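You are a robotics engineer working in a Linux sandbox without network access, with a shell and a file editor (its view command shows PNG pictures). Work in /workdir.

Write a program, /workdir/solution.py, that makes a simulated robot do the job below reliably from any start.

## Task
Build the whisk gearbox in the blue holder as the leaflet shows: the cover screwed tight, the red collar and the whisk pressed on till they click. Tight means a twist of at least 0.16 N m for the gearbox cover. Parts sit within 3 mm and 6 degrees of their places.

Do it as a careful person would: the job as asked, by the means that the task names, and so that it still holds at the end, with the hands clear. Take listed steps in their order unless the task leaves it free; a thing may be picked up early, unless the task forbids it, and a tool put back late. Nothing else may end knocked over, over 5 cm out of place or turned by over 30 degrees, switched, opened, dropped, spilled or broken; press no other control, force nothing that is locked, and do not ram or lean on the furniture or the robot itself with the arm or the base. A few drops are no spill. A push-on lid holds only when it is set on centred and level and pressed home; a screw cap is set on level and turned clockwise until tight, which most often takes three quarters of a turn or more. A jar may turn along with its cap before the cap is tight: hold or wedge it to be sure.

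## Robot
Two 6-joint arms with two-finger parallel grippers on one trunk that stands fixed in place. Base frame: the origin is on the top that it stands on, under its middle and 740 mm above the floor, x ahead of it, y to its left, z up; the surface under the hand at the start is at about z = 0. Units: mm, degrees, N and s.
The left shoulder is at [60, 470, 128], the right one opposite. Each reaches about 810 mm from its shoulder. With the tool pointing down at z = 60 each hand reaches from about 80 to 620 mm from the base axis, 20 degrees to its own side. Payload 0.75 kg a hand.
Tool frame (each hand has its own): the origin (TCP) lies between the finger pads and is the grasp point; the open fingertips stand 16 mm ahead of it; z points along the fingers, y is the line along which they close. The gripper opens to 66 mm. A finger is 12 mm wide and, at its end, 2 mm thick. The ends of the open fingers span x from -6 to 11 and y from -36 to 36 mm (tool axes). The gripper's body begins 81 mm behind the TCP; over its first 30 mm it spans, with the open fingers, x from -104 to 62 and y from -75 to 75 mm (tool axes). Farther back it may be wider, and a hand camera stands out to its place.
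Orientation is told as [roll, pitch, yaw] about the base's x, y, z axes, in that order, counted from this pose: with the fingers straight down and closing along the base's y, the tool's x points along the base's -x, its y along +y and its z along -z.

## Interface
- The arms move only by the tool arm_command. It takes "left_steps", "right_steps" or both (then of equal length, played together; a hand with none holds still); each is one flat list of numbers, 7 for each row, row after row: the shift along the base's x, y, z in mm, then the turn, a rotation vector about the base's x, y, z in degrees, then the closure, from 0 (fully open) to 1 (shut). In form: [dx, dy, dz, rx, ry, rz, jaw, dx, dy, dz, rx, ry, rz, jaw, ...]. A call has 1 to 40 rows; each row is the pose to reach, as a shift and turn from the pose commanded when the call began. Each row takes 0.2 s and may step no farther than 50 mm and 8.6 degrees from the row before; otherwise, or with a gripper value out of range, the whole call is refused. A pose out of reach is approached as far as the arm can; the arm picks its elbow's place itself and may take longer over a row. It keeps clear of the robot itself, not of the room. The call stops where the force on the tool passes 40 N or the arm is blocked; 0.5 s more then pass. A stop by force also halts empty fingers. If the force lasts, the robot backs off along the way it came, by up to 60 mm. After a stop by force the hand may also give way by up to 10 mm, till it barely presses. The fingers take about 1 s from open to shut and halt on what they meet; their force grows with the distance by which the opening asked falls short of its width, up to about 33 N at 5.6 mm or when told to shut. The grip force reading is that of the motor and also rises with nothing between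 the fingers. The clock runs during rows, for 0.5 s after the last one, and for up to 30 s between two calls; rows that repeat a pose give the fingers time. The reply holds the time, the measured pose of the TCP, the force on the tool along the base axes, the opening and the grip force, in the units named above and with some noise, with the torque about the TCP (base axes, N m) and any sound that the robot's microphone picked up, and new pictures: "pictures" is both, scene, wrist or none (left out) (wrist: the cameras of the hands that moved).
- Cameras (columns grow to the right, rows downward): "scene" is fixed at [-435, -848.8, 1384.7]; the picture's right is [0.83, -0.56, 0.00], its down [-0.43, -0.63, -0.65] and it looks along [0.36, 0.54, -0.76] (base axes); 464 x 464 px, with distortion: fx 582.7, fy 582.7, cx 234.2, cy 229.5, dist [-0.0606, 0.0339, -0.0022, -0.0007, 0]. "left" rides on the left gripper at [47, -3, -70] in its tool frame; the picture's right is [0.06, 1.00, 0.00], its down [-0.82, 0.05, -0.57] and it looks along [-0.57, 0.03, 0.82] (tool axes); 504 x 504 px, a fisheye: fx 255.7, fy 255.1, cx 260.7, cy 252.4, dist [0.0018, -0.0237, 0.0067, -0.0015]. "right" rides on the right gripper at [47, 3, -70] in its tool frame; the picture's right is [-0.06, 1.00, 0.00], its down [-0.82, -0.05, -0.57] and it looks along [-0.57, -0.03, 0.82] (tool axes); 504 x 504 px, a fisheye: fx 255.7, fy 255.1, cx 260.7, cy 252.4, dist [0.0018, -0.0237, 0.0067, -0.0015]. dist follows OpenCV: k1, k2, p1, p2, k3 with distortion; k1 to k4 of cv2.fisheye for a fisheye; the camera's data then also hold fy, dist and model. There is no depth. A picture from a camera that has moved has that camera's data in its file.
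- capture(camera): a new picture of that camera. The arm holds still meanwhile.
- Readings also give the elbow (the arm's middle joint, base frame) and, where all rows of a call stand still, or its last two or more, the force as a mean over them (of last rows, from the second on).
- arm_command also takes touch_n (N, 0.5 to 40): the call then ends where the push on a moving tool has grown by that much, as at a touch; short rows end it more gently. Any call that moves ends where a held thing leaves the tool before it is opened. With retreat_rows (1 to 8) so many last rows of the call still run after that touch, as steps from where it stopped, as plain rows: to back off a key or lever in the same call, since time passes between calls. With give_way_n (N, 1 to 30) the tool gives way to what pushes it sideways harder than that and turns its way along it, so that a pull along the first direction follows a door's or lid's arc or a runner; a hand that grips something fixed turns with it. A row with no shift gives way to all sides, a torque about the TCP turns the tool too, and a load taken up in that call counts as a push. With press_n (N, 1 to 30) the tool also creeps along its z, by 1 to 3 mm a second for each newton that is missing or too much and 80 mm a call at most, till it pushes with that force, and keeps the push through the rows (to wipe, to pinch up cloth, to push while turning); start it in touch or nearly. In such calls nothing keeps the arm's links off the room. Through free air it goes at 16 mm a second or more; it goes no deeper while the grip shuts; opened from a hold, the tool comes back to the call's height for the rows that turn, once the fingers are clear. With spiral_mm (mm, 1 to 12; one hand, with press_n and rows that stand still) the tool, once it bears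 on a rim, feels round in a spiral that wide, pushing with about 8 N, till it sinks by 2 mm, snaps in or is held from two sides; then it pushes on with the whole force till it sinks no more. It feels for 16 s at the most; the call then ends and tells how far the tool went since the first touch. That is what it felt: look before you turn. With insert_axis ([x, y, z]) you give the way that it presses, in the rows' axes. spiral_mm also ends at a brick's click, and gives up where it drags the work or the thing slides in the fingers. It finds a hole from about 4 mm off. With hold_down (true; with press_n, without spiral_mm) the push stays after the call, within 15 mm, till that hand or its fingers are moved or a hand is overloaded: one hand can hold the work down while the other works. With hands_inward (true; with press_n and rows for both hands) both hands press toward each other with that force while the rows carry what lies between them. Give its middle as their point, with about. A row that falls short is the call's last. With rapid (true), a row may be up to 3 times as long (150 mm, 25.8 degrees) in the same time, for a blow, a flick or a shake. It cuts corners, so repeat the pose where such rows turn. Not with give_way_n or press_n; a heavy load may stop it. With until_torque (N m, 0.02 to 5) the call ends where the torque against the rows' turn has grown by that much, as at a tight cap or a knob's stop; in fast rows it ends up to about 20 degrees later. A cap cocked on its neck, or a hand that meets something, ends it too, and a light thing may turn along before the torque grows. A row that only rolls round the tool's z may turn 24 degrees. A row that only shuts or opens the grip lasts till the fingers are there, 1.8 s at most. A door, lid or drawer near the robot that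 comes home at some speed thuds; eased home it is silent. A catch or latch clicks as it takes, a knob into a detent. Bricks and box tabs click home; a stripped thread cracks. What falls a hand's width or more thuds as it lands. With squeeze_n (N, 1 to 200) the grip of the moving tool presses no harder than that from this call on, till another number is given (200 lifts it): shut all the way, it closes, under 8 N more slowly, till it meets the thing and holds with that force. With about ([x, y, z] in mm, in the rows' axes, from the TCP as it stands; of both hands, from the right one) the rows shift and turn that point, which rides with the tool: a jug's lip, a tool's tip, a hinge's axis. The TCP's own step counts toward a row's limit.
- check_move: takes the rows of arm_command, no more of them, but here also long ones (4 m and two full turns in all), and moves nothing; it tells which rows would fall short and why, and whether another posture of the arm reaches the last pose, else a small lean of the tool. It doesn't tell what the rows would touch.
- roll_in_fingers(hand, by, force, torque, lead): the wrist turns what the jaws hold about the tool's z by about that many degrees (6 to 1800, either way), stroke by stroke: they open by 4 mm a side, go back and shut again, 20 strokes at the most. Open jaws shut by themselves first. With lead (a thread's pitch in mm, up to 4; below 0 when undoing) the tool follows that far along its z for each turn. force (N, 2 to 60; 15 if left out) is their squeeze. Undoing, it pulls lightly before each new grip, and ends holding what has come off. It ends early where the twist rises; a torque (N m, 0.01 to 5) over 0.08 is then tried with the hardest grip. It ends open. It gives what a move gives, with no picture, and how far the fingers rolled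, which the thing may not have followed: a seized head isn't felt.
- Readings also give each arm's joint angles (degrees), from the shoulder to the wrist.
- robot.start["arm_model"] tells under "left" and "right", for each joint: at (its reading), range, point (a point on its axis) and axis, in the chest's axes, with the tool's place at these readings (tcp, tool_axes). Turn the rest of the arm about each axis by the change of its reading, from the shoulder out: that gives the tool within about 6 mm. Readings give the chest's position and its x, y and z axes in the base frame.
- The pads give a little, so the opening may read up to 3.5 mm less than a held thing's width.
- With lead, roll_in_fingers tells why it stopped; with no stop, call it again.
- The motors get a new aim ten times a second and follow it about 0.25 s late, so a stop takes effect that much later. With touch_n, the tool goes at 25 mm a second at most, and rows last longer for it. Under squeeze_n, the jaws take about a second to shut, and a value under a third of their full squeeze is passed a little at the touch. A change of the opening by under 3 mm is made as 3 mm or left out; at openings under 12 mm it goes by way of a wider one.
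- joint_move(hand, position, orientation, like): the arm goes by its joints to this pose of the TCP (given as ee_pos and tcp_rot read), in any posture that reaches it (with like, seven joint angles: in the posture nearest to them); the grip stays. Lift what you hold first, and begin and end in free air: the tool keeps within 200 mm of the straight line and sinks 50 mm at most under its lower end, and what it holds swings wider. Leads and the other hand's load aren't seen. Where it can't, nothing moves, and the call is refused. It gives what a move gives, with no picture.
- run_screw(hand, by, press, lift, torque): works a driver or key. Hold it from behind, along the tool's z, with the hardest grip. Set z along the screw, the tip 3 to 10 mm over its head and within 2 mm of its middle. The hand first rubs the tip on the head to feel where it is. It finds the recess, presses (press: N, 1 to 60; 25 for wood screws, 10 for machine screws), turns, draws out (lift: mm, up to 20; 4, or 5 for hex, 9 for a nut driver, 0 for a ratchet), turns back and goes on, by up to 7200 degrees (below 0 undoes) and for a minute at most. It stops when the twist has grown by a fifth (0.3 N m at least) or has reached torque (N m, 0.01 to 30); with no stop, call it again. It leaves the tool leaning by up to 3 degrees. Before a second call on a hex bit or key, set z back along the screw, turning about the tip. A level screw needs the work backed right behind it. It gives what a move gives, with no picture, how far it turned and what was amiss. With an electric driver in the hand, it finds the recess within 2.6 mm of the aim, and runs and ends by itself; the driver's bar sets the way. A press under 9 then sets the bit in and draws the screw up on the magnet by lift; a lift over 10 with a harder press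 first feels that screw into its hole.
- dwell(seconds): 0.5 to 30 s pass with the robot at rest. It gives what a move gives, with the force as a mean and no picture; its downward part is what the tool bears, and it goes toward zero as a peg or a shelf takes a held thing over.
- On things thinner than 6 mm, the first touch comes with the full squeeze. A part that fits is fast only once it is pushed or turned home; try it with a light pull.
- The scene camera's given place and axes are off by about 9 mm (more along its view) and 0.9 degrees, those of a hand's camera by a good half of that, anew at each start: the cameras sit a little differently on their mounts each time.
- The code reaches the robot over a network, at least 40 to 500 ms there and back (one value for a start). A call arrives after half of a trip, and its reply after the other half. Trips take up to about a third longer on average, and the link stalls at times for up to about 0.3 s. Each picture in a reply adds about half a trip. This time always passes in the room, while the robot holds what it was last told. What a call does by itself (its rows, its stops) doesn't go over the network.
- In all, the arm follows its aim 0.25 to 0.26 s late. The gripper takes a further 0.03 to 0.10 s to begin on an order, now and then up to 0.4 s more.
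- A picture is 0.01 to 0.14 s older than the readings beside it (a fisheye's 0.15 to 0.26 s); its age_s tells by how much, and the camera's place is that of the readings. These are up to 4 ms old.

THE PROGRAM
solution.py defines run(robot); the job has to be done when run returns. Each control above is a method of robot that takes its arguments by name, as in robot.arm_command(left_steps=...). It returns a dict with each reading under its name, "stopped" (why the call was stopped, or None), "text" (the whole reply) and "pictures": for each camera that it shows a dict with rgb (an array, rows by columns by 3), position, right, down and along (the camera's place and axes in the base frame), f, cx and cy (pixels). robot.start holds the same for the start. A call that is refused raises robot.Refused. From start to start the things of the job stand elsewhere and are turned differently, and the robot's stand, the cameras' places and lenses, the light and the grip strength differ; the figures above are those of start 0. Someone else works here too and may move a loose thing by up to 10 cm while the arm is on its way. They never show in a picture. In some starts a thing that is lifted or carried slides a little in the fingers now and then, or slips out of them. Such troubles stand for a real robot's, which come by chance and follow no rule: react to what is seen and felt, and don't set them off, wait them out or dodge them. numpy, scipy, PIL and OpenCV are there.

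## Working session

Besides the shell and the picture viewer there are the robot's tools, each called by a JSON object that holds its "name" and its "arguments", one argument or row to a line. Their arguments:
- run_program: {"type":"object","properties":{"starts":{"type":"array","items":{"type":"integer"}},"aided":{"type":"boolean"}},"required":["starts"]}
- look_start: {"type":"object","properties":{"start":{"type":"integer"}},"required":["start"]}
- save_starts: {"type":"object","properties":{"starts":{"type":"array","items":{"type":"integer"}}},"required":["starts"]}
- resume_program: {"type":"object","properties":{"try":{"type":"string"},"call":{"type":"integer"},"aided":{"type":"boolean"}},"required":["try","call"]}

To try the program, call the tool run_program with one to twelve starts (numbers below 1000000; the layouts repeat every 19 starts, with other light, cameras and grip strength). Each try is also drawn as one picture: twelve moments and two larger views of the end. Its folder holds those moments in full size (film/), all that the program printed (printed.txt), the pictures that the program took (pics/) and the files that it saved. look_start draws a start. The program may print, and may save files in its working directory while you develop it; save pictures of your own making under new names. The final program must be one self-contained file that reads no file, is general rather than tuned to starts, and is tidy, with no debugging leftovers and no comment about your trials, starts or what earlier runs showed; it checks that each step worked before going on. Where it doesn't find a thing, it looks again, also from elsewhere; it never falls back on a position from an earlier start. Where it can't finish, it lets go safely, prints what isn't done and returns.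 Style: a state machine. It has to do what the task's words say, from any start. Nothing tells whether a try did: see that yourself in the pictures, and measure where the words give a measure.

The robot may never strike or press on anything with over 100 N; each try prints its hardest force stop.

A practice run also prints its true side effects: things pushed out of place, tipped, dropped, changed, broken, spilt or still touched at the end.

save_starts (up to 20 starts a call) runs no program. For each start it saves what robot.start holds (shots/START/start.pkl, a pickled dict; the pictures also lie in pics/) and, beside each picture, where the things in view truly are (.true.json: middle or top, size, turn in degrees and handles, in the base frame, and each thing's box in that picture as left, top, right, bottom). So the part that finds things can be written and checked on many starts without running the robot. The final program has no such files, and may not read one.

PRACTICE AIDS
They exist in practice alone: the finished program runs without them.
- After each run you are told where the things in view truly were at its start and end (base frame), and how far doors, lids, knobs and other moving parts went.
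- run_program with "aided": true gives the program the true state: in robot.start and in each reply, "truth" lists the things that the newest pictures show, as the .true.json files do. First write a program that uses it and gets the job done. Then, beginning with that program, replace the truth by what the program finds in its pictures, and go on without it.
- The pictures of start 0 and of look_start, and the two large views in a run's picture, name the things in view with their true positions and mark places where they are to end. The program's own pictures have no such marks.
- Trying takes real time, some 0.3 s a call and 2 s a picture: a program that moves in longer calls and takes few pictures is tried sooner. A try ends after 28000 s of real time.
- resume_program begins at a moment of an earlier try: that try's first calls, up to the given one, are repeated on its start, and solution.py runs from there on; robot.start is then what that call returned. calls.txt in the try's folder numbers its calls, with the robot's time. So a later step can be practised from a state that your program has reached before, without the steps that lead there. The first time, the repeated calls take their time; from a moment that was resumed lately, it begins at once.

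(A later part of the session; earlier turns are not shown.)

View /workdir/v/a.png

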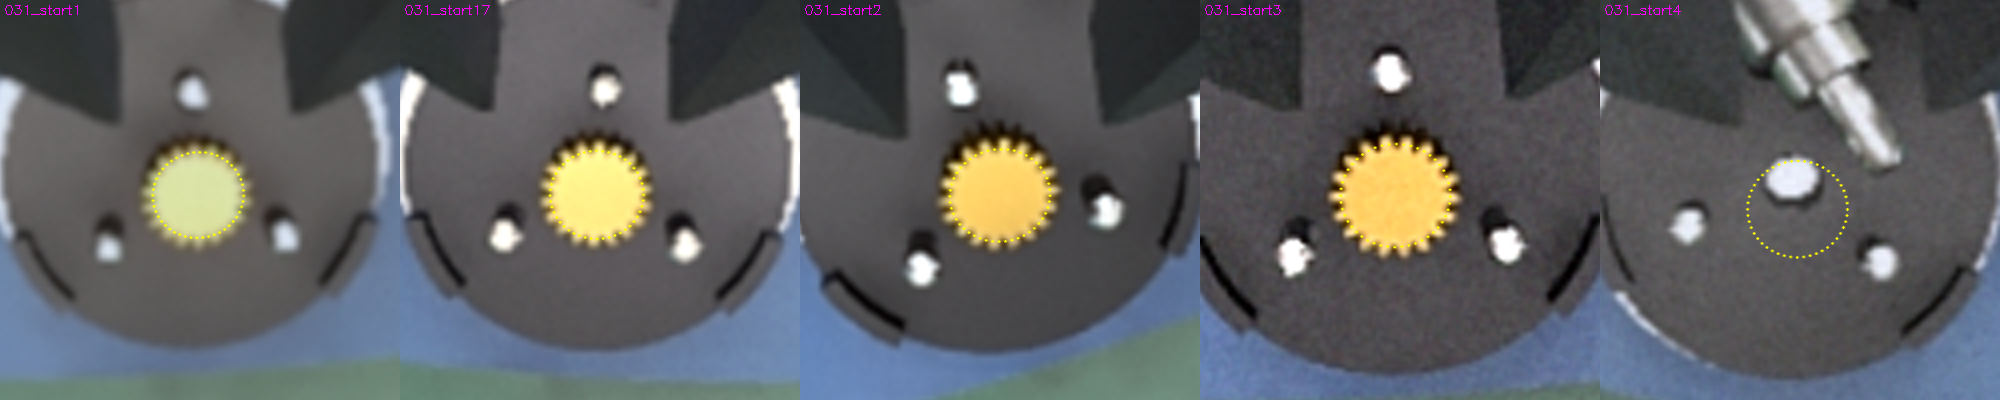

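{"name": "run_program", "arguments": {
  "starts": [2,4,6,7,8,10,11,12,13,14,15,17],
  "aided": true
}}

```text
start 2: the program ran to its end; ended at 884 s after 376 calls; force stops 0; side effects: none; picture: runs/032_start2/film.png
truly, at the start (base frame, mm): brass pinion middle [162.0, -147.0, 9.0], turned -139.0 degrees; yellow bell gear middle [258.0, -210.0, 17.0], turned -85.0 degrees; pin deck middle [266.0, -310.0, 17.0], turned -85.0 degrees; spindle gear middle [352.0, -202.0, 24.0], turned -85.0 degrees; brass bush middle [337.0, 323.0, 9.0], turned -92.0 degrees; spindle bearing middle [334.0, 258.0, 8.0], turned -92.0 degrees; white planet gear middle [213.0, 328.0, 9.0], turned -92.0 degrees; black planet gear middle [275.0, 326.0, 9.0], turned -92.0 degrees; white planet gear middle [210.0, 263.0, 9.0], turned -92.0 degrees; black planet gear middle [272.0, 261.0, 9.0], turned -92.0 degrees; white planet gear middle [208.0, 198.0, 9.0], turned -92.0 degrees; black planet gear middle [270.0, 196.0, 9.0], turned -92.0 degrees; gearbox cover middle [361.0, -302.0, 38.0], turned -85.0 degrees; nose collar middle [332.0, 194.0, 9.0], turned -92.0 degrees; wire whisk middle [358.0, 39.0, 15.0], turned -91.0 degrees; white gear tray middle [307.0, -256.0, 8.0], turned -85.0 degrees
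truly, at the end (base frame, mm): spindle gear middle [250.0, 11.0, 73.0], turned -81.0 degrees; gearbox cover middle [250.0, 10.0, 60.0], turned -78.0 degrees; nose collar middle [250.0, 10.0, 91.0], turned -107.0 degrees; wire whisk middle [251.0, 10.0, 151.0], turned -22.0 degrees; blue gear tray middle [272.0, 261.0, 8.0], turned -92.0 degrees; white gear tray middle [307.0, -256.0, 8.0], turned -85.0 degrees; gear base middle [250.0, 10.0, 26.0], turned -88.0 degrees; whisk block middle [397.0, 2.0, 9.0], turned -96.0 degrees
The gearbox is built.

start 4: the program ran to its end; ended at 774 s after 294 calls; force stops 0; side effects: none; picture: runs/032_start4/film.png
truly, at the start (base frame, mm): brass pinion middle [225.0, -57.0, 9.0], turned 141.0 degrees; yellow bell gear middle [171.0, -210.0, 17.0], turned -100.0 degrees; pin deck middle [153.0, -308.0, 17.0], turned -100.0 degrees; spindle gear middle [264.0, -226.0, 24.0], turned -100.0 degrees; brass bush middle [325.0, 286.0, 9.0], turned -98.0 degrees; spindle bearing middle [316.0, 221.0, 8.0], turned -98.0 degrees; white planet gear middle [202.0, 302.0, 9.0], turned -98.0 degrees; black planet gear middle [263.0, 294.0, 9.0], turned -98.0 degrees; white planet gear middle [193.0, 238.0, 9.0], turned -98.0 degrees; black planet gear middle [254.0, 230.0, 9.0], turned -98.0 degrees; white planet gear middle [184.0, 174.0, 9.0], turned -98.0 degrees; black planet gear middle [246.0, 165.0, 9.0], turned -98.0 degrees; gearbox cover middle [247.0, -325.0, 38.0], turned -100.0 degrees; nose collar middle [307.0, 157.0, 9.0], turned -98.0 degrees; wire whisk middle [284.0, -37.0, 24.0], turned 18.0 degrees; leaflet middle [520.0, -33.0, 133.0], turned -81.0 degrees
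truly, at the end (base frame, mm): yellow bell gear middle [150.0, 10.0, 49.0], turned 123.0 degrees; pin deck middle [150.0, 10.0, 49.0], turned 149.0 degrees; spindle gear middle [264.0, -226.0, 24.0], turned -100.0 degrees; brass bush middle [325.0, 286.0, 9.0], turned -98.0 degrees; spindle bearing middle [316.0, 221.0, 8.0], turned -98.0 degrees; black planet gear middle [263.0, 294.0, 9.0], turned -98.0 degrees; black planet gear middle [144.0, 21.0, 57.0], turned 45.0 degrees; black planet gear middle [163.0, 10.0, 57.0], turned -91.0 degrees; gearbox cover middle [247.0, -325.0, 38.0], turned -100.0 degrees; nose collar middle [307.0, 157.0, 9.0], turned -98.0 degrees; wire whisk middle [323.0, -28.0, 15.0], turned -72.0 degrees; white gear tray middle [206.0, -267.0, 8.0], turned -100.0 degrees; blue gear tray middle [254.0, 230.0, 8.0], turned -98.0 degrees; whisk block middle [251.0, -18.0, 9.0], turned -88.0 degrees; gear base middle [150.0, 10.0, 26.0], turned -91.0 degrees; leaflet middle [520.0, -33.0, 133.0], turned -81.0 degrees
Trouble: something is in the way of the hand
Trouble: the brass pinion had to be set down and taken anew
Trouble: no hand can take the black planet gear
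Trouble: no hand can take the black planet gear
Trouble: no hand can take the black planet gear
Trouble: no hand can take the black planet gear
Trouble: no hand can take the black planet gear
Trouble: no hand can take the black planet gear
Trouble: no hand can take the black planet gear
Trouble: no hand can take the black planet gear
Trouble: no hand can take the black planet gear
Not done: set the black planet gear, set the spindle gear, set the brass bush, set the spindle bearing, set the gearbox cover, set the nose collar, set the wire whisk

start 6: the program ran to its end; ended at 1023 s after 575 calls; force stops 0; side effects: none; picture: runs/032_start6/film.png
truly, at the start (base frame, mm): brass pinion middle [377.0, 267.0, 9.0], turned 56.0 degrees; yellow bell gear middle [188.0, -247.0, 17.0], turned -82.0 degrees; pin deck middle [201.0, -346.0, 17.0], turned -82.0 degrees; spindle gear middle [282.0, -234.0, 24.0], turned -82.0 degrees; brass bush middle [267.0, 309.0, 9.0], turned -79.0 degrees; spindle bearing middle [280.0, 246.0, 8.0], turned -79.0 degrees; white planet gear middle [146.0, 285.0, 9.0], turned -79.0 degrees; black planet gear middle [206.0, 297.0, 9.0], turned -79.0 degrees; white planet gear middle [158.0, 221.0, 9.0], turned -79.0 degrees; black planet gear middle [219.0, 233.0, 9.0], turned -79.0 degrees; white planet gear middle [171.0, 157.0, 9.0], turned -79.0 degrees; black planet gear middle [232.0, 170.0, 9.0], turned -79.0 degrees; gearbox cover middle [296.0, -333.0, 38.0], turned -82.0 degrees; nose collar middle [293.0, 182.0, 9.0], turned -79.0 degrees; wire whisk middle [175.0, -121.0, 15.0], turned -132.0 degrees; whisk block middle [325.0, -40.0, 9.0], turned -90.0 degrees
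truly, at the end (base frame, mm): spindle gear middle [199.0, -39.0, 73.0], turned -111.0 degrees; gearbox cover middle [200.0, -40.0, 60.0], turned -51.0 degrees; nose collar middle [200.0, -40.0, 91.0], turned -121.0 degrees; wire whisk middle [197.0, -40.0, 157.0], turned 45.0 degrees; gear base middle [200.0, -40.0, 26.0], turned -89.0 degrees; whisk block middle [325.0, -40.0, 9.0], turned -90.0 degrees; blue gear tray middle [219.0, 234.0, 8.0], turned -79.0 degrees; white gear tray middle [239.0, -290.0, 8.0], turned -82.0 degrees; leaflet middle [541.0, 26.0, 133.0], turned -80.0 degrees
Trouble: the yellow bell gear has tilted in the fingers
Trouble: an arm finds no way home
Trouble: an arm finds no way home
Trouble: an arm finds no way home
Trouble: no arm can get there
Trouble: an arm finds no way home
Trouble: an arm finds no way home
Trouble: no arm can get there
Trouble: an arm finds no way home
Trouble: an arm finds no way home
Trouble: an arm finds no way home
Not done: fasten the wire whisk

start 7: the program ran to its end; ended at 870 s after 349 calls; force stops 0; side effects: none; picture: runs/032_start7/film.png
truly, at the start (base frame, mm): brass pinion middle [298.0, 62.0, 9.0], turned 93.0 degrees; yellow bell gear middle [225.0, -177.0, 17.0], turned -126.0 degrees; pin deck middle [166.0, -257.0, 17.0], turned -126.0 degrees; spindle gear middle [302.0, -233.0, 24.0], turned -126.0 degrees; brass bush middle [372.0, 300.0, 9.0], turned -90.0 degrees; spindle bearing middle [372.0, 235.0, 8.0], turned -90.0 degrees; white planet gear middle [248.0, 300.0, 9.0], turned -90.0 degrees; black planet gear middle [310.0, 300.0, 9.0], turned -90.0 degrees; white planet gear middle [248.0, 235.0, 9.0], turned -90.0 degrees; black planet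 gear middle [310.0, 235.0, 9.0], turned -90.0 degrees; white planet gear middle [248.0, 170.0, 9.0], turned -90.0 degrees; black planet gear middle [310.0, 170.0, 9.0], turned -90.0 degrees; gearbox cover middle [243.0, -313.0, 38.0], turned -126.0 degrees; nose collar middle [372.0, 170.0, 9.0], turned -90.0 degrees; wire whisk middle [126.0, 12.0, 15.0], turned 158.0 degrees; blue gear tray middle [310.0, 235.0, 8.0], turned -90.0 degrees
truly, at the end (base frame, mm): gearbox cover middle [250.0, 10.0, 60.0], turned -124.0 degrees; nose collar middle [250.0, 10.0, 91.0], turned -106.0 degrees; wire whisk middle [249.0, 7.0, 151.0], turned 49.0 degrees; white gear tray middle [232.0, -244.0, 8.0], turned -126.0 degrees; blue gear tray middle [310.0, 235.0, 8.0], turned -90.0 degrees; gear base middle [250.0, 10.0, 26.0], turned -89.0 degrees; whisk block middle [375.0, 10.0, 9.0], turned -90.0 degrees; leaflet middle [555.0, 41.0, 133.0], turned -83.0 degrees
The gearbox is built.

start 8: the program ran to its end; ended at 2202 s after 742 calls; force stops 0; side effects: none; picture: runs/032_start8/film.png
truly, at the start (base frame, mm): brass pinion middle [123.0, -81.0, 9.0], turned 138.0 degrees; yellow bell gear middle [267.0, -314.0, 17.0], turned -79.0 degrees; pin deck middle [286.0, -412.0, 17.0], turned -79.0 degrees; spindle gear middle [361.0, -297.0, 24.0], turned -79.0 degrees; brass bush middle [340.0, 240.0, 9.0], turned -92.0 degrees; spindle bearing middle [337.0, 175.0, 8.0], turned -92.0 degrees; white planet gear middle [216.0, 246.0, 9.0], turned -92.0 degrees; black planet gear middle [278.0, 243.0, 9.0], turned -92.0 degrees; white planet gear middle [213.0, 181.0, 9.0], turned -92.0 degrees; black planet gear middle [275.0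, 178.0, 9.0], turned -92.0 degrees; white planet gear middle [211.0, 116.0, 9.0], turned -92.0 degrees; black planet gear middle [273.0, 113.0, 9.0], turned -92.0 degrees; gearbox cover middle [379.0, -395.0, 38.0], turned -79.0 degrees; nose collar middle [335.0, 110.0, 9.0], turned -92.0 degrees; wire whisk middle [21.0, -205.0, 15.0], turned -168.0 degrees; blue gear tray middle [275.0, 178.0, 8.0], turned -92.0 degrees
truly, at the end (base frame, mm): spindle gear middle [181.0, -203.0, 67.0], turned -63.0 degrees; gearbox cover middle [180.0, -203.0, 60.0], turned -20.0 degrees; nose collar middle [335.0, 110.0, 9.0], turned -92.0 degrees; wire whisk middle [21.0, -205.0, 15.0], turned -168.0 degrees; gear base middle [180.0, -203.0, 20.0], turned -73.0 degrees; white gear tray middle [321.0, -355.0, 8.0], turned -79.0 degrees; blue gear tray middle [275.0, 178.0, 8.0], turned -92.0 degrees; whisk block middle [375.0, -90.0, 9.0], turned -90.0 degrees; leaflet middle [600.0, -145.0, 133.0], turned -94.0 degrees
Trouble: the gearbox cover does not go on
Trouble: the gearbox cover is nowhere to be seen
Trouble: the gearbox cover is nowhere to be seen
Trouble: the gearbox cover is nowhere to be seen
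Trouble: no hand can take the gearbox cover
Trouble: no hand can take the gearbox cover
Trouble: no hand can take the gearbox cover
Trouble: no hand can take the gearbox cover
Trouble: the gearbox cover is nowhere to be seen
Not done: set the gearbox cover, set the nose collar, set the wire whisk

start 10: the program did not end by itself; ended at 21618 s after 6205 calls; force stops 0; side effects: none; picture: runs/032_start10/film.png
truly, at the start (base frame, mm): brass pinion middle [450.0, 160.0, 9.0], turned -124.0 degrees; yellow bell gear middle [243.0, -200.0, 17.0], turned -84.0 degrees; pin deck middle [252.0, -300.0, 17.0], turned -84.0 degrees; spindle gear middle [337.0, -191.0, 24.0], turned -84.0 degrees; brass bush middle [358.0, 339.0, 9.0], turned -82.0 degrees; spindle bearing middle [368.0, 275.0, 8.0], turned -82.0 degrees; white planet gear middle [236.0, 321.0, 9.0], turned -82.0 degrees; black planet gear middle [297.0, 330.0, 9.0], turned -82.0 degrees; white planet gear middle [245.0, 257.0, 9.0], turned -82.0 degrees; black planet gear middle [306.0, 266.0, 9.0], turned -82.0 degrees; white planet gear middle [254.0, 193.0, 9.0], turned -82.0 degrees; black planet gear middle [315.0, 201.0, 9.0], turned -82.0 degrees; gearbox cover middle [347.0, -290.0, 38.0], turned -84.0 degrees; nose collar middle [377.0, 210.0, 9.0], turned -82.0 degrees; wire whisk middle [405.0, 2.0, 24.0], turned -40.0 degrees; blue gear tray middle [306.0, 266.0, 8.0], turned -82.0 degrees
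truly, at the end (base frame, mm): brass pinion middle [463.0, 223.0, 6.0], turned -167.0 degrees; yellow bell gear middle [239.0, -199.0, 17.0], turned -87.0 degrees; pin deck middle [252.0, -300.0, 17.0], turned -84.0 degrees; spindle gear middle [337.0, -191.0, 24.0], turned -84.0 degrees; brass bush middle [358.0, 339.0, 9.0], turned -82.0 degrees; spindle bearing middle [368.0, 275.0, 8.0], turned -82.0 degrees; white planet gear middle [236.0, 321.0, 9.0], turned -82.0 degrees; black planet gear middle [297.0, 330.0, 9.0], turned -82.0 degrees; white planet gear middle [245.0, 257.0, 9.0], turned -82.0 degrees; black planet gear middle [306.0, 266.0, 9.0], turned -82.0 degrees; white planet gear middle [254.0, 193.0, 9.0], turned -82.0 degrees; black planet gear middle [315.0, 201.0, 9.0], turned -82.0 degrees; gearbox cover middle [347.0, -290.0, 38.0], turned -84.0 degrees; nose collar middle [377.0, 210.0, 9.0], turned -82.0 degrees; wire whisk middle [405.0, 2.0, 24.0], turned -40.0 degrees; blue gear tray middle [306.0, 266.0, 8.0], turned -82.0 degrees
Trouble: the fingers shut to 0 mm on the brass pinion
Trouble: the fingers shut to 0 mm on the brass pinion
Trouble: the fingers shut to 0 mm on the brass pinion
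Trouble: something is in the way of the hand
Trouble: something is in the way of the hand
Trouble: something is in the way of the hand
Trouble: the fingers shut to 0 mm on the brass pinion
Trouble: the fingers shut to 0 mm on the brass pinion

start 11: the program ran to its end; ended at 1488 s after 527 calls; force stops 0; side effects: none; picture: runs/032_start11/film.png
truly, at the start (base frame, mm): brass pinion middle [108.0, -7.0, 9.0], turned -52.0 degrees; yellow bell gear middle [259.0, -161.0, 17.0], turned -91.0 degrees; pin deck middle [257.0, -261.0, 17.0], turned -91.0 degrees; spindle gear middle [354.0, -163.0, 24.0], turned -91.0 degrees; brass bush middle [350.0, 323.0, 9.0], turned -91.0 degrees; spindle bearing middle [348.0, 258.0, 8.0], turned -91.0 degrees; white planet gear middle [226.0, 326.0, 9.0], turned -91.0 degrees; black planet gear middle [288.0, 325.0, 9.0], turned -91.0 degrees; white planet gear middle [224.0, 261.0, 9.0], turned -91.0 degrees; black planet gear middle [286.0, 260.0, 9.0], turned -91.0 degrees; white planet gear middle [222.0, 196.0, 9.0], turned -91.0 degrees; black planet gear middle [284.0, 195.0, 9.0], turned -91.0 degrees; gearbox cover middle [352.0, -263.0, 38.0], turned -91.0 degrees; nose collar middle [346.0, 193.0, 9.0], turned -91.0 degrees; wire whisk middle [331.0, -32.0, 77.0], turned -97.0 degrees; white gear tray middle [303.0, -212.0, 8.0], turned -91.0 degrees
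truly, at the end (base frame, mm): pin deck middle [250.0, 11.0, 49.0], turned -90.0 degrees; spindle gear middle [250.0, 13.0, 73.0], turned -77.0 degrees; brass bush middle [440.0, 282.0, 7.0], turned -90.0 degrees; spindle bearing middle [348.0, 258.0, 8.0], turned -91.0 degrees; gearbox cover middle [353.0, -263.0, 38.0], turned -91.0 degrees; nose collar middle [346.0, 193.0, 9.0], turned -91.0 degrees; wire whisk middle [424.0, 109.0, 15.0], turned 164.0 degrees; blue gear tray middle [286.0, 260.0, 8.0], turned -91.0 degrees; white gear tray middle [303.0, -212.0, 8.0], turned -91.0 degrees; gear base middle [250.0, 10.0, 26.0], turned -90.0 degrees; whisk block middle [334.0, 8.0, 9.0], turned -98.0 degrees; leaflet middle [564.0, -81.0, 133.0], turned -92.0 degrees
Trouble: the brass bush has tilted in the fingers
Trouble: no hand can take the brass bush
Trouble: no hand can take the brass bush
Trouble: the brass bush is nowhere to be seen
Trouble: no hand can take the brass bush
Trouble: the brass bush is nowhere to be seen
Trouble: the brass bush is nowhere to be seen
Trouble: the brass bush is nowhere to be seen
Trouble: the brass bush is nowhere to be seen
Not done: set the brass bush, set the spindle bearing, set the gearbox cover, set the nose collar, set the wire whisk

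start 12: the program ran to its end; ended at 554 s after 203 calls; force stops 0; side effects: none; picture: runs/032_start12/film.png
truly, at the start (base frame, mm): brass pinion middle [425.0, 264.0, 9.0], turned -111.0 degrees; yellow bell gear middle [241.0, -157.0, 17.0], turned -100.0 degrees; pin deck middle [224.0, -256.0, 17.0], turned -100.0 degrees; spindle gear middle [335.0, -173.0, 24.0], turned -100.0 degrees; brass bush middle [324.0, 387.0, 9.0], turned -82.0 degrees; spindle bearing middle [334.0, 322.0, 8.0], turned -82.0 degrees; white planet gear middle [201.0, 368.0, 9.0], turned -82.0 degrees; black planet gear middle [263.0, 378.0, 9.0], turned -82.0 degrees; white planet gear middle [211.0, 304.0, 9.0], turned -82.0 degrees; black planet gear middle [272.0, 313.0, 9.0], turned -82.0 degrees; white planet gear middle [220.0, 240.0, 9.0], turned -82.0 degrees; black planet gear middle [282.0, 249.0, 9.0], turned -82.0 degrees; gearbox cover middle [318.0, -272.0, 38.0], turned -100.0 degrees; nose collar middle [343.0, 258.0, 9.0], turned -82.0 degrees; wire whisk middle [359.0, 43.0, 23.0], turned 156.0 degrees; whisk block middle [398.0, 52.0, 9.0], turned -94.0 degrees
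truly, at the end (base frame, mm): brass pinion middle [240.0, 58.0, 42.0], turned -72.0 degrees; yellow bell gear middle [241.0, -157.0, 17.0], turned -100.0 degrees; pin deck middle [224.0, -256.0, 17.0], turned -100.0 degrees; spindle gear middle [335.0, -173.0, 24.0], turned -100.0 degrees; brass bush middle [324.0, 387.0, 9.0], turned -82.0 degrees; spindle bearing middle [334.0, 322.0, 8.0], turned -82.0 degrees; white planet gear middle [201.0, 369.0, 9.0], turned -82.0 degrees; black planet gear middle [263.0, 378.0, 9.0], turned -82.0 degrees; white planet gear middle [209.0, 305.0, 9.0], turned -82.0 degrees; black planet gear middle [272.0, 313.0, 9.0], turned -82.0 degrees; white planet gear middle [220.0, 240.0, 9.0], turned -82.0 degrees; black planet gear middle [282.0, 249.0, 9.0], turned -82.0 degrees; gearbox cover middle [318.0, -272.0, 38.0], turned -100.0 degrees; nose collar middle [343.0, 258.0, 9.0], turned -82.0 degrees; wire whisk middle [358.0, 47.0, 23.0], turned 161.0 degrees; blue gear tray middle [272.0, 313.0, 8.0], turned -82.0 degrees
Trouble: the brass pinion is not in its place
Trouble: the fingers shut to 0 mm on the brass pinion
Trouble: no hand can take the brass pinion
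Trouble: something is in the way of the hand
Trouble: the fingers shut to 0 mm on the brass pinion
Trouble: no hand can take the brass pinion
Trouble: no hand can take the brass pinion
Trouble: the fingers shut to 0 mm on the brass pinion
Trouble: something is in the way of the hand
Not done: set the brass pinion, set the white planet gear, set the white planet gear, set the white planet gear, set the yellow bell gear, set the pin deck, set the black planet gear, set the black planet gear, set the black planet gear, set the spindle gear, set the brass bush, set the spindle bearing, set the gearbox cover, set the nose collar, set the wire whisk

start 13: the program ran to its end; ended at 1039 s after 401 calls; force stops 0; side effects: none; picture: runs/032_start13/film.png
truly, at the start (base frame, mm): brass pinion middle [444.0, -14.0, 9.0], turned -167.0 degrees; yellow bell gear middle [148.0, -212.0, 17.0], turned -70.0 degrees; pin deck middle [182.0, -306.0, 17.0], turned -70.0 degrees; spindle gear middle [238.0, -180.0, 24.0], turned -70.0 degrees; brass bush middle [306.0, 318.0, 9.0], turned -109.0 degrees; spindle bearing middle [285.0, 257.0, 8.0], turned -109.0 degrees; white planet gear middle [189.0, 359.0, 9.0], turned -109.0 degrees; black planet gear middle [247.0, 338.0, 9.0], turned -109.0 degrees; white planet gear middle [168.0, 297.0, 9.0], turned -109.0 degrees; black planet gear middle [226.0, 277.0, 9.0], turned -109.0 degrees; white planet gear middle [146.0, 236.0, 9.0], turned -109.0 degrees; black planet gear middle [205.0, 215.0, 9.0], turned -109.0 degrees; gearbox cover middle [271.0, -274.0, 38.0], turned -70.0 degrees; nose collar middle [264.0, 195.0, 9.0], turned -109.0 degrees; wire whisk middle [425.0, -173.0, 15.0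], turned 38.0 degrees; whisk block middle [375.0, 10.0, 9.0], turned -90.0 degrees
truly, at the end (base frame, mm): gearbox cover middle [250.0, 10.0, 60.0], turned -53.0 degrees; nose collar middle [250.0, 10.0, 91.0], turned -154.0 degrees; wire whisk middle [247.0, 13.0, 157.0], turned -75.0 degrees; blue gear tray middle [226.0, 277.0, 8.0], turned -109.0 degrees; white gear tray middle [207.0, -244.0, 8.0], turned -70.0 degrees; gear base middle [250.0, 10.0, 26.0], turned -88.0 degrees; whisk block middle [375.0, 10.0, 9.0], turned -90.0 degrees; leaflet middle [587.0, 63.0, 133.0], turned -91.0 degrees
Trouble: no hand can take the wire whisk
Trouble: no hand can take the wire whisk
Trouble: no hand can take the wire whisk
Trouble: the wire whisk is not in its place
Trouble: no hand can take the wire whisk
Trouble: no hand can take the wire whisk
Trouble: no hand can take the wire whisk
Trouble: no hand can take the wire whisk
Trouble: no hand can take the wire whisk
Not done: set the wire whisk

start 14: the program ran to its end; ended at 933 s after 394 calls; force stops 0; side effects: none; picture: runs/032_start14/film.png
truly, at the start (base frame, mm): brass pinion middle [179.0, 13.0, 15.0], turned 147.0 degrees; yellow bell gear middle [229.0, -245.0, 17.0], turned -90.0 degrees; pin deck middle [228.0, -345.0, 17.0], turned -90.0 degrees; spindle gear middle [324.0, -246.0, 24.0], turned -90.0 degrees; brass bush middle [356.0, 224.0, 9.0], turned -108.0 degrees; spindle bearing middle [336.0, 163.0, 8.0], turned -108.0 degrees; white planet gear middle [239.0, 263.0, 9.0], turned -108.0 degrees; black planet gear middle [297.0, 244.0, 9.0], turned -108.0 degrees; white planet gear middle [218.0, 201.0, 9.0], turned -108.0 degrees; black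 planet gear middle [277.0, 182.0, 9.0], turned -108.0 degrees; white planet gear middle [198.0, 140.0, 9.0], turned -108.0 degrees; black planet gear middle [257.0, 120.0, 9.0], turned -108.0 degrees; gearbox cover middle [324.0, -346.0, 38.0], turned -90.0 degrees; nose collar middle [315.0, 101.0, 9.0], turned -108.0 degrees; wire whisk middle [341.0, -44.0, 23.0], turned 51.0 degrees; blue gear tray middle [277.0, 182.0, 8.0], turned -108.0 degrees
truly, at the end (base frame, mm): gearbox cover middle [200.0, -40.0, 60.0], turned -46.0 degrees; nose collar middle [200.0, -40.0, 91.0], turned -166.0 degrees; wire whisk middle [200.0, -38.0, 151.0], turned -74.0 degrees; white gear tray middle [274.0, -296.0, 8.0], turned -90.0 degrees; blue gear tray middle [277.0, 182.0, 8.0], turned -108.0 degrees; whisk block middle [287.0, -51.0, 9.0], turned -78.0 degrees; gear base middle [200.0, -40.0, 26.0], turned -91.0 degrees; leaflet middle [557.0, -32.0, 133.0], turned -93.0 degrees
Trouble: no hand can take the brass pinion
Trouble: the wire whisk does not go on
The gearbox is built.

start 15: the program ran to its end; ended at 1137 s after 683 calls; force stops 0; side effects: none; picture: runs/032_start15/film.png
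truly, at the start (base frame, mm): brass pinion middle [143.0, -38.0, 9.0], turned 72.0 degrees; yellow bell gear middle [227.0, -241.0, 17.0], turned -98.0 degrees; pin deck middle [213.0, -340.0, 17.0], turned -98.0 degrees; spindle gear middle [321.0, -254.0, 24.0], turned -98.0 degrees; brass bush middle [238.0, 287.0, 9.0], turned -80.0 degrees; spindle bearing middle [250.0, 223.0, 8.0], turned -80.0 degrees; white planet gear middle [116.0, 265.0, 9.0], turned -80.0 degrees; black planet gear middle [177.0, 276.0, 9.0], turned -80.0 degrees; white planet gear middle [128.0, 201.0, 9.0], turned -80.0 degrees; black planet gear middle [189.0, 212.0, 9.0], turned -80.0 degrees; white planet gear middle [139.0, 137.0, 9.0], turned -80.0 degrees; black planet gear middle [200.0, 148.0, 9.0], turned -80.0 degrees; gearbox cover middle [307.0, -353.0, 38.0], turned -98.0 degrees; nose collar middle [261.0, 159.0, 9.0], turned -80.0 degrees; wire whisk middle [346.0, -93.0, 26.0], turned 8.0 degrees; gear base middle [200.0, -40.0, 26.0], turned -90.0 degrees
truly, at the end (base frame, mm): gearbox cover middle [200.0, -40.0, 60.0], turned -67.0 degrees; nose collar middle [200.0, -40.0, 91.0], turned -135.0 degrees; wire whisk middle [198.0, -39.0, 157.0], turned 15.0 degrees; gear base middle [200.0, -40.0, 26.0], turned -89.0 degrees; whisk block middle [313.0, -38.0, 9.0], turned -81.0 degrees; blue gear tray middle [189.0, 212.0, 8.0], turned -80.0 degrees; white gear tray middle [264.0, -296.0, 8.0], turned -98.0 degrees; leaflet middle [575.0, -37.0, 133.0], turned -102.0 degrees
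Trouble: no arm can get there
Trouble: the fingers shut to 0 mm on the brass pinion
Trouble: the fingers shut to 0 mm on the brass pinion
Trouble: the fingers shut to 0 mm on the white planet gear
Trouble: the wire whisk does not go on
Trouble: no arm can get there
Trouble: no arm can get there
Trouble: no arm can get there
Trouble: no arm can get there
Trouble: no arm can get there
Trouble: an arm finds no way home
Trouble: no arm can get there
Trouble: no arm can get there
Trouble: an arm finds no way home
Not done: fasten the wire whisk

start 17: the program ran to its end; ended at 846 s after 339 calls; force stops 0; side effects: none; picture: runs/032_start17/film.png
truly, at the start (base frame, mm): brass pinion middle [-4.0, 233.0, 9.0], turned -126.0 degrees; yellow bell gear middle [156.0, -49.0, 17.0], turned -90.0 degrees; pin deck middle [156.0, -149.0, 17.0], turned -90.0 degrees; spindle gear middle [251.0, -48.0, 24.0], turned -90.0 degrees; brass bush middle [336.0, 412.0, 9.0], turned -90.0 degrees; spindle bearing middle [336.0, 347.0, 8.0], turned -90.0 degrees; white planet gear middle [212.0, 413.0, 9.0], turned -90.0 degrees; black planet gear middle [274.0, 413.0, 9.0], turned -90.0 degrees; white planet gear middle [212.0, 348.0, 9.0], turned -90.0 degrees; black planet gear middle [274.0, 348.0, 9.0], turned -90.0 degrees; white planet gear middle [211.0, 283.0, 9.0], turned -90.0 degrees; black planet gear middle [273.0, 283.0, 9.0], turned -90.0 degrees; gearbox cover middle [252.0, -148.0, 38.0], turned -90.0 degrees; nose collar middle [335.0, 282.0, 9.0], turned -90.0 degrees; wire whisk middle [317.0, 74.0, 15.0], turned -8.0 degrees; blue gear tray middle [274.0, 348.0, 8.0], turned -90.0 degrees
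truly, at the end (base frame, mm): gearbox cover middle [150.0, 110.0, 60.0], turned -135.0 degrees; nose collar middle [150.0, 110.0, 91.0], turned -120.0 degrees; wire whisk middle [149.0, 108.0, 151.0], turned 43.0 degrees; blue gear tray middle [274.0, 348.0, 8.0], turned -90.0 degrees; whisk block middle [265.0, 127.0, 9.0], turned -90.0 degrees; gear base middle [150.0, 110.0, 26.0], turned -90.0 degrees; white gear tray middle [201.0, -99.0, 8.0], turned -90.0 degrees; leaflet middle [527.0, 117.0, 133.0], turned -97.0 degrees
The gearbox is built.
```

```bash
cd /workdir; ls; wc -l src/*.py; ls runs | tail -20
```

```text
__pycache__
dev
moves.txt
pics
runs
shots
solution.py
src
start0
v
  190 src/10_geometry.py
  189 src/20_camera.py
  239 src/30_calibration.py
  214 src/40_arm.py
   79 src/45_map.py
  251 src/50_parts.py
   72 src/55_kit.py
  211 src/60_bench.py
  462 src/70_build.py
 1907 total
029_start0
030_start4
031_start1
031_start11
031_start17
031_start2
031_start3
031_start4
032_start10
032_start11
032_start12
032_start13
032_start14
032_start15
032_start17
032_start2
032_start4
032_start6
032_start7
032_start8
```

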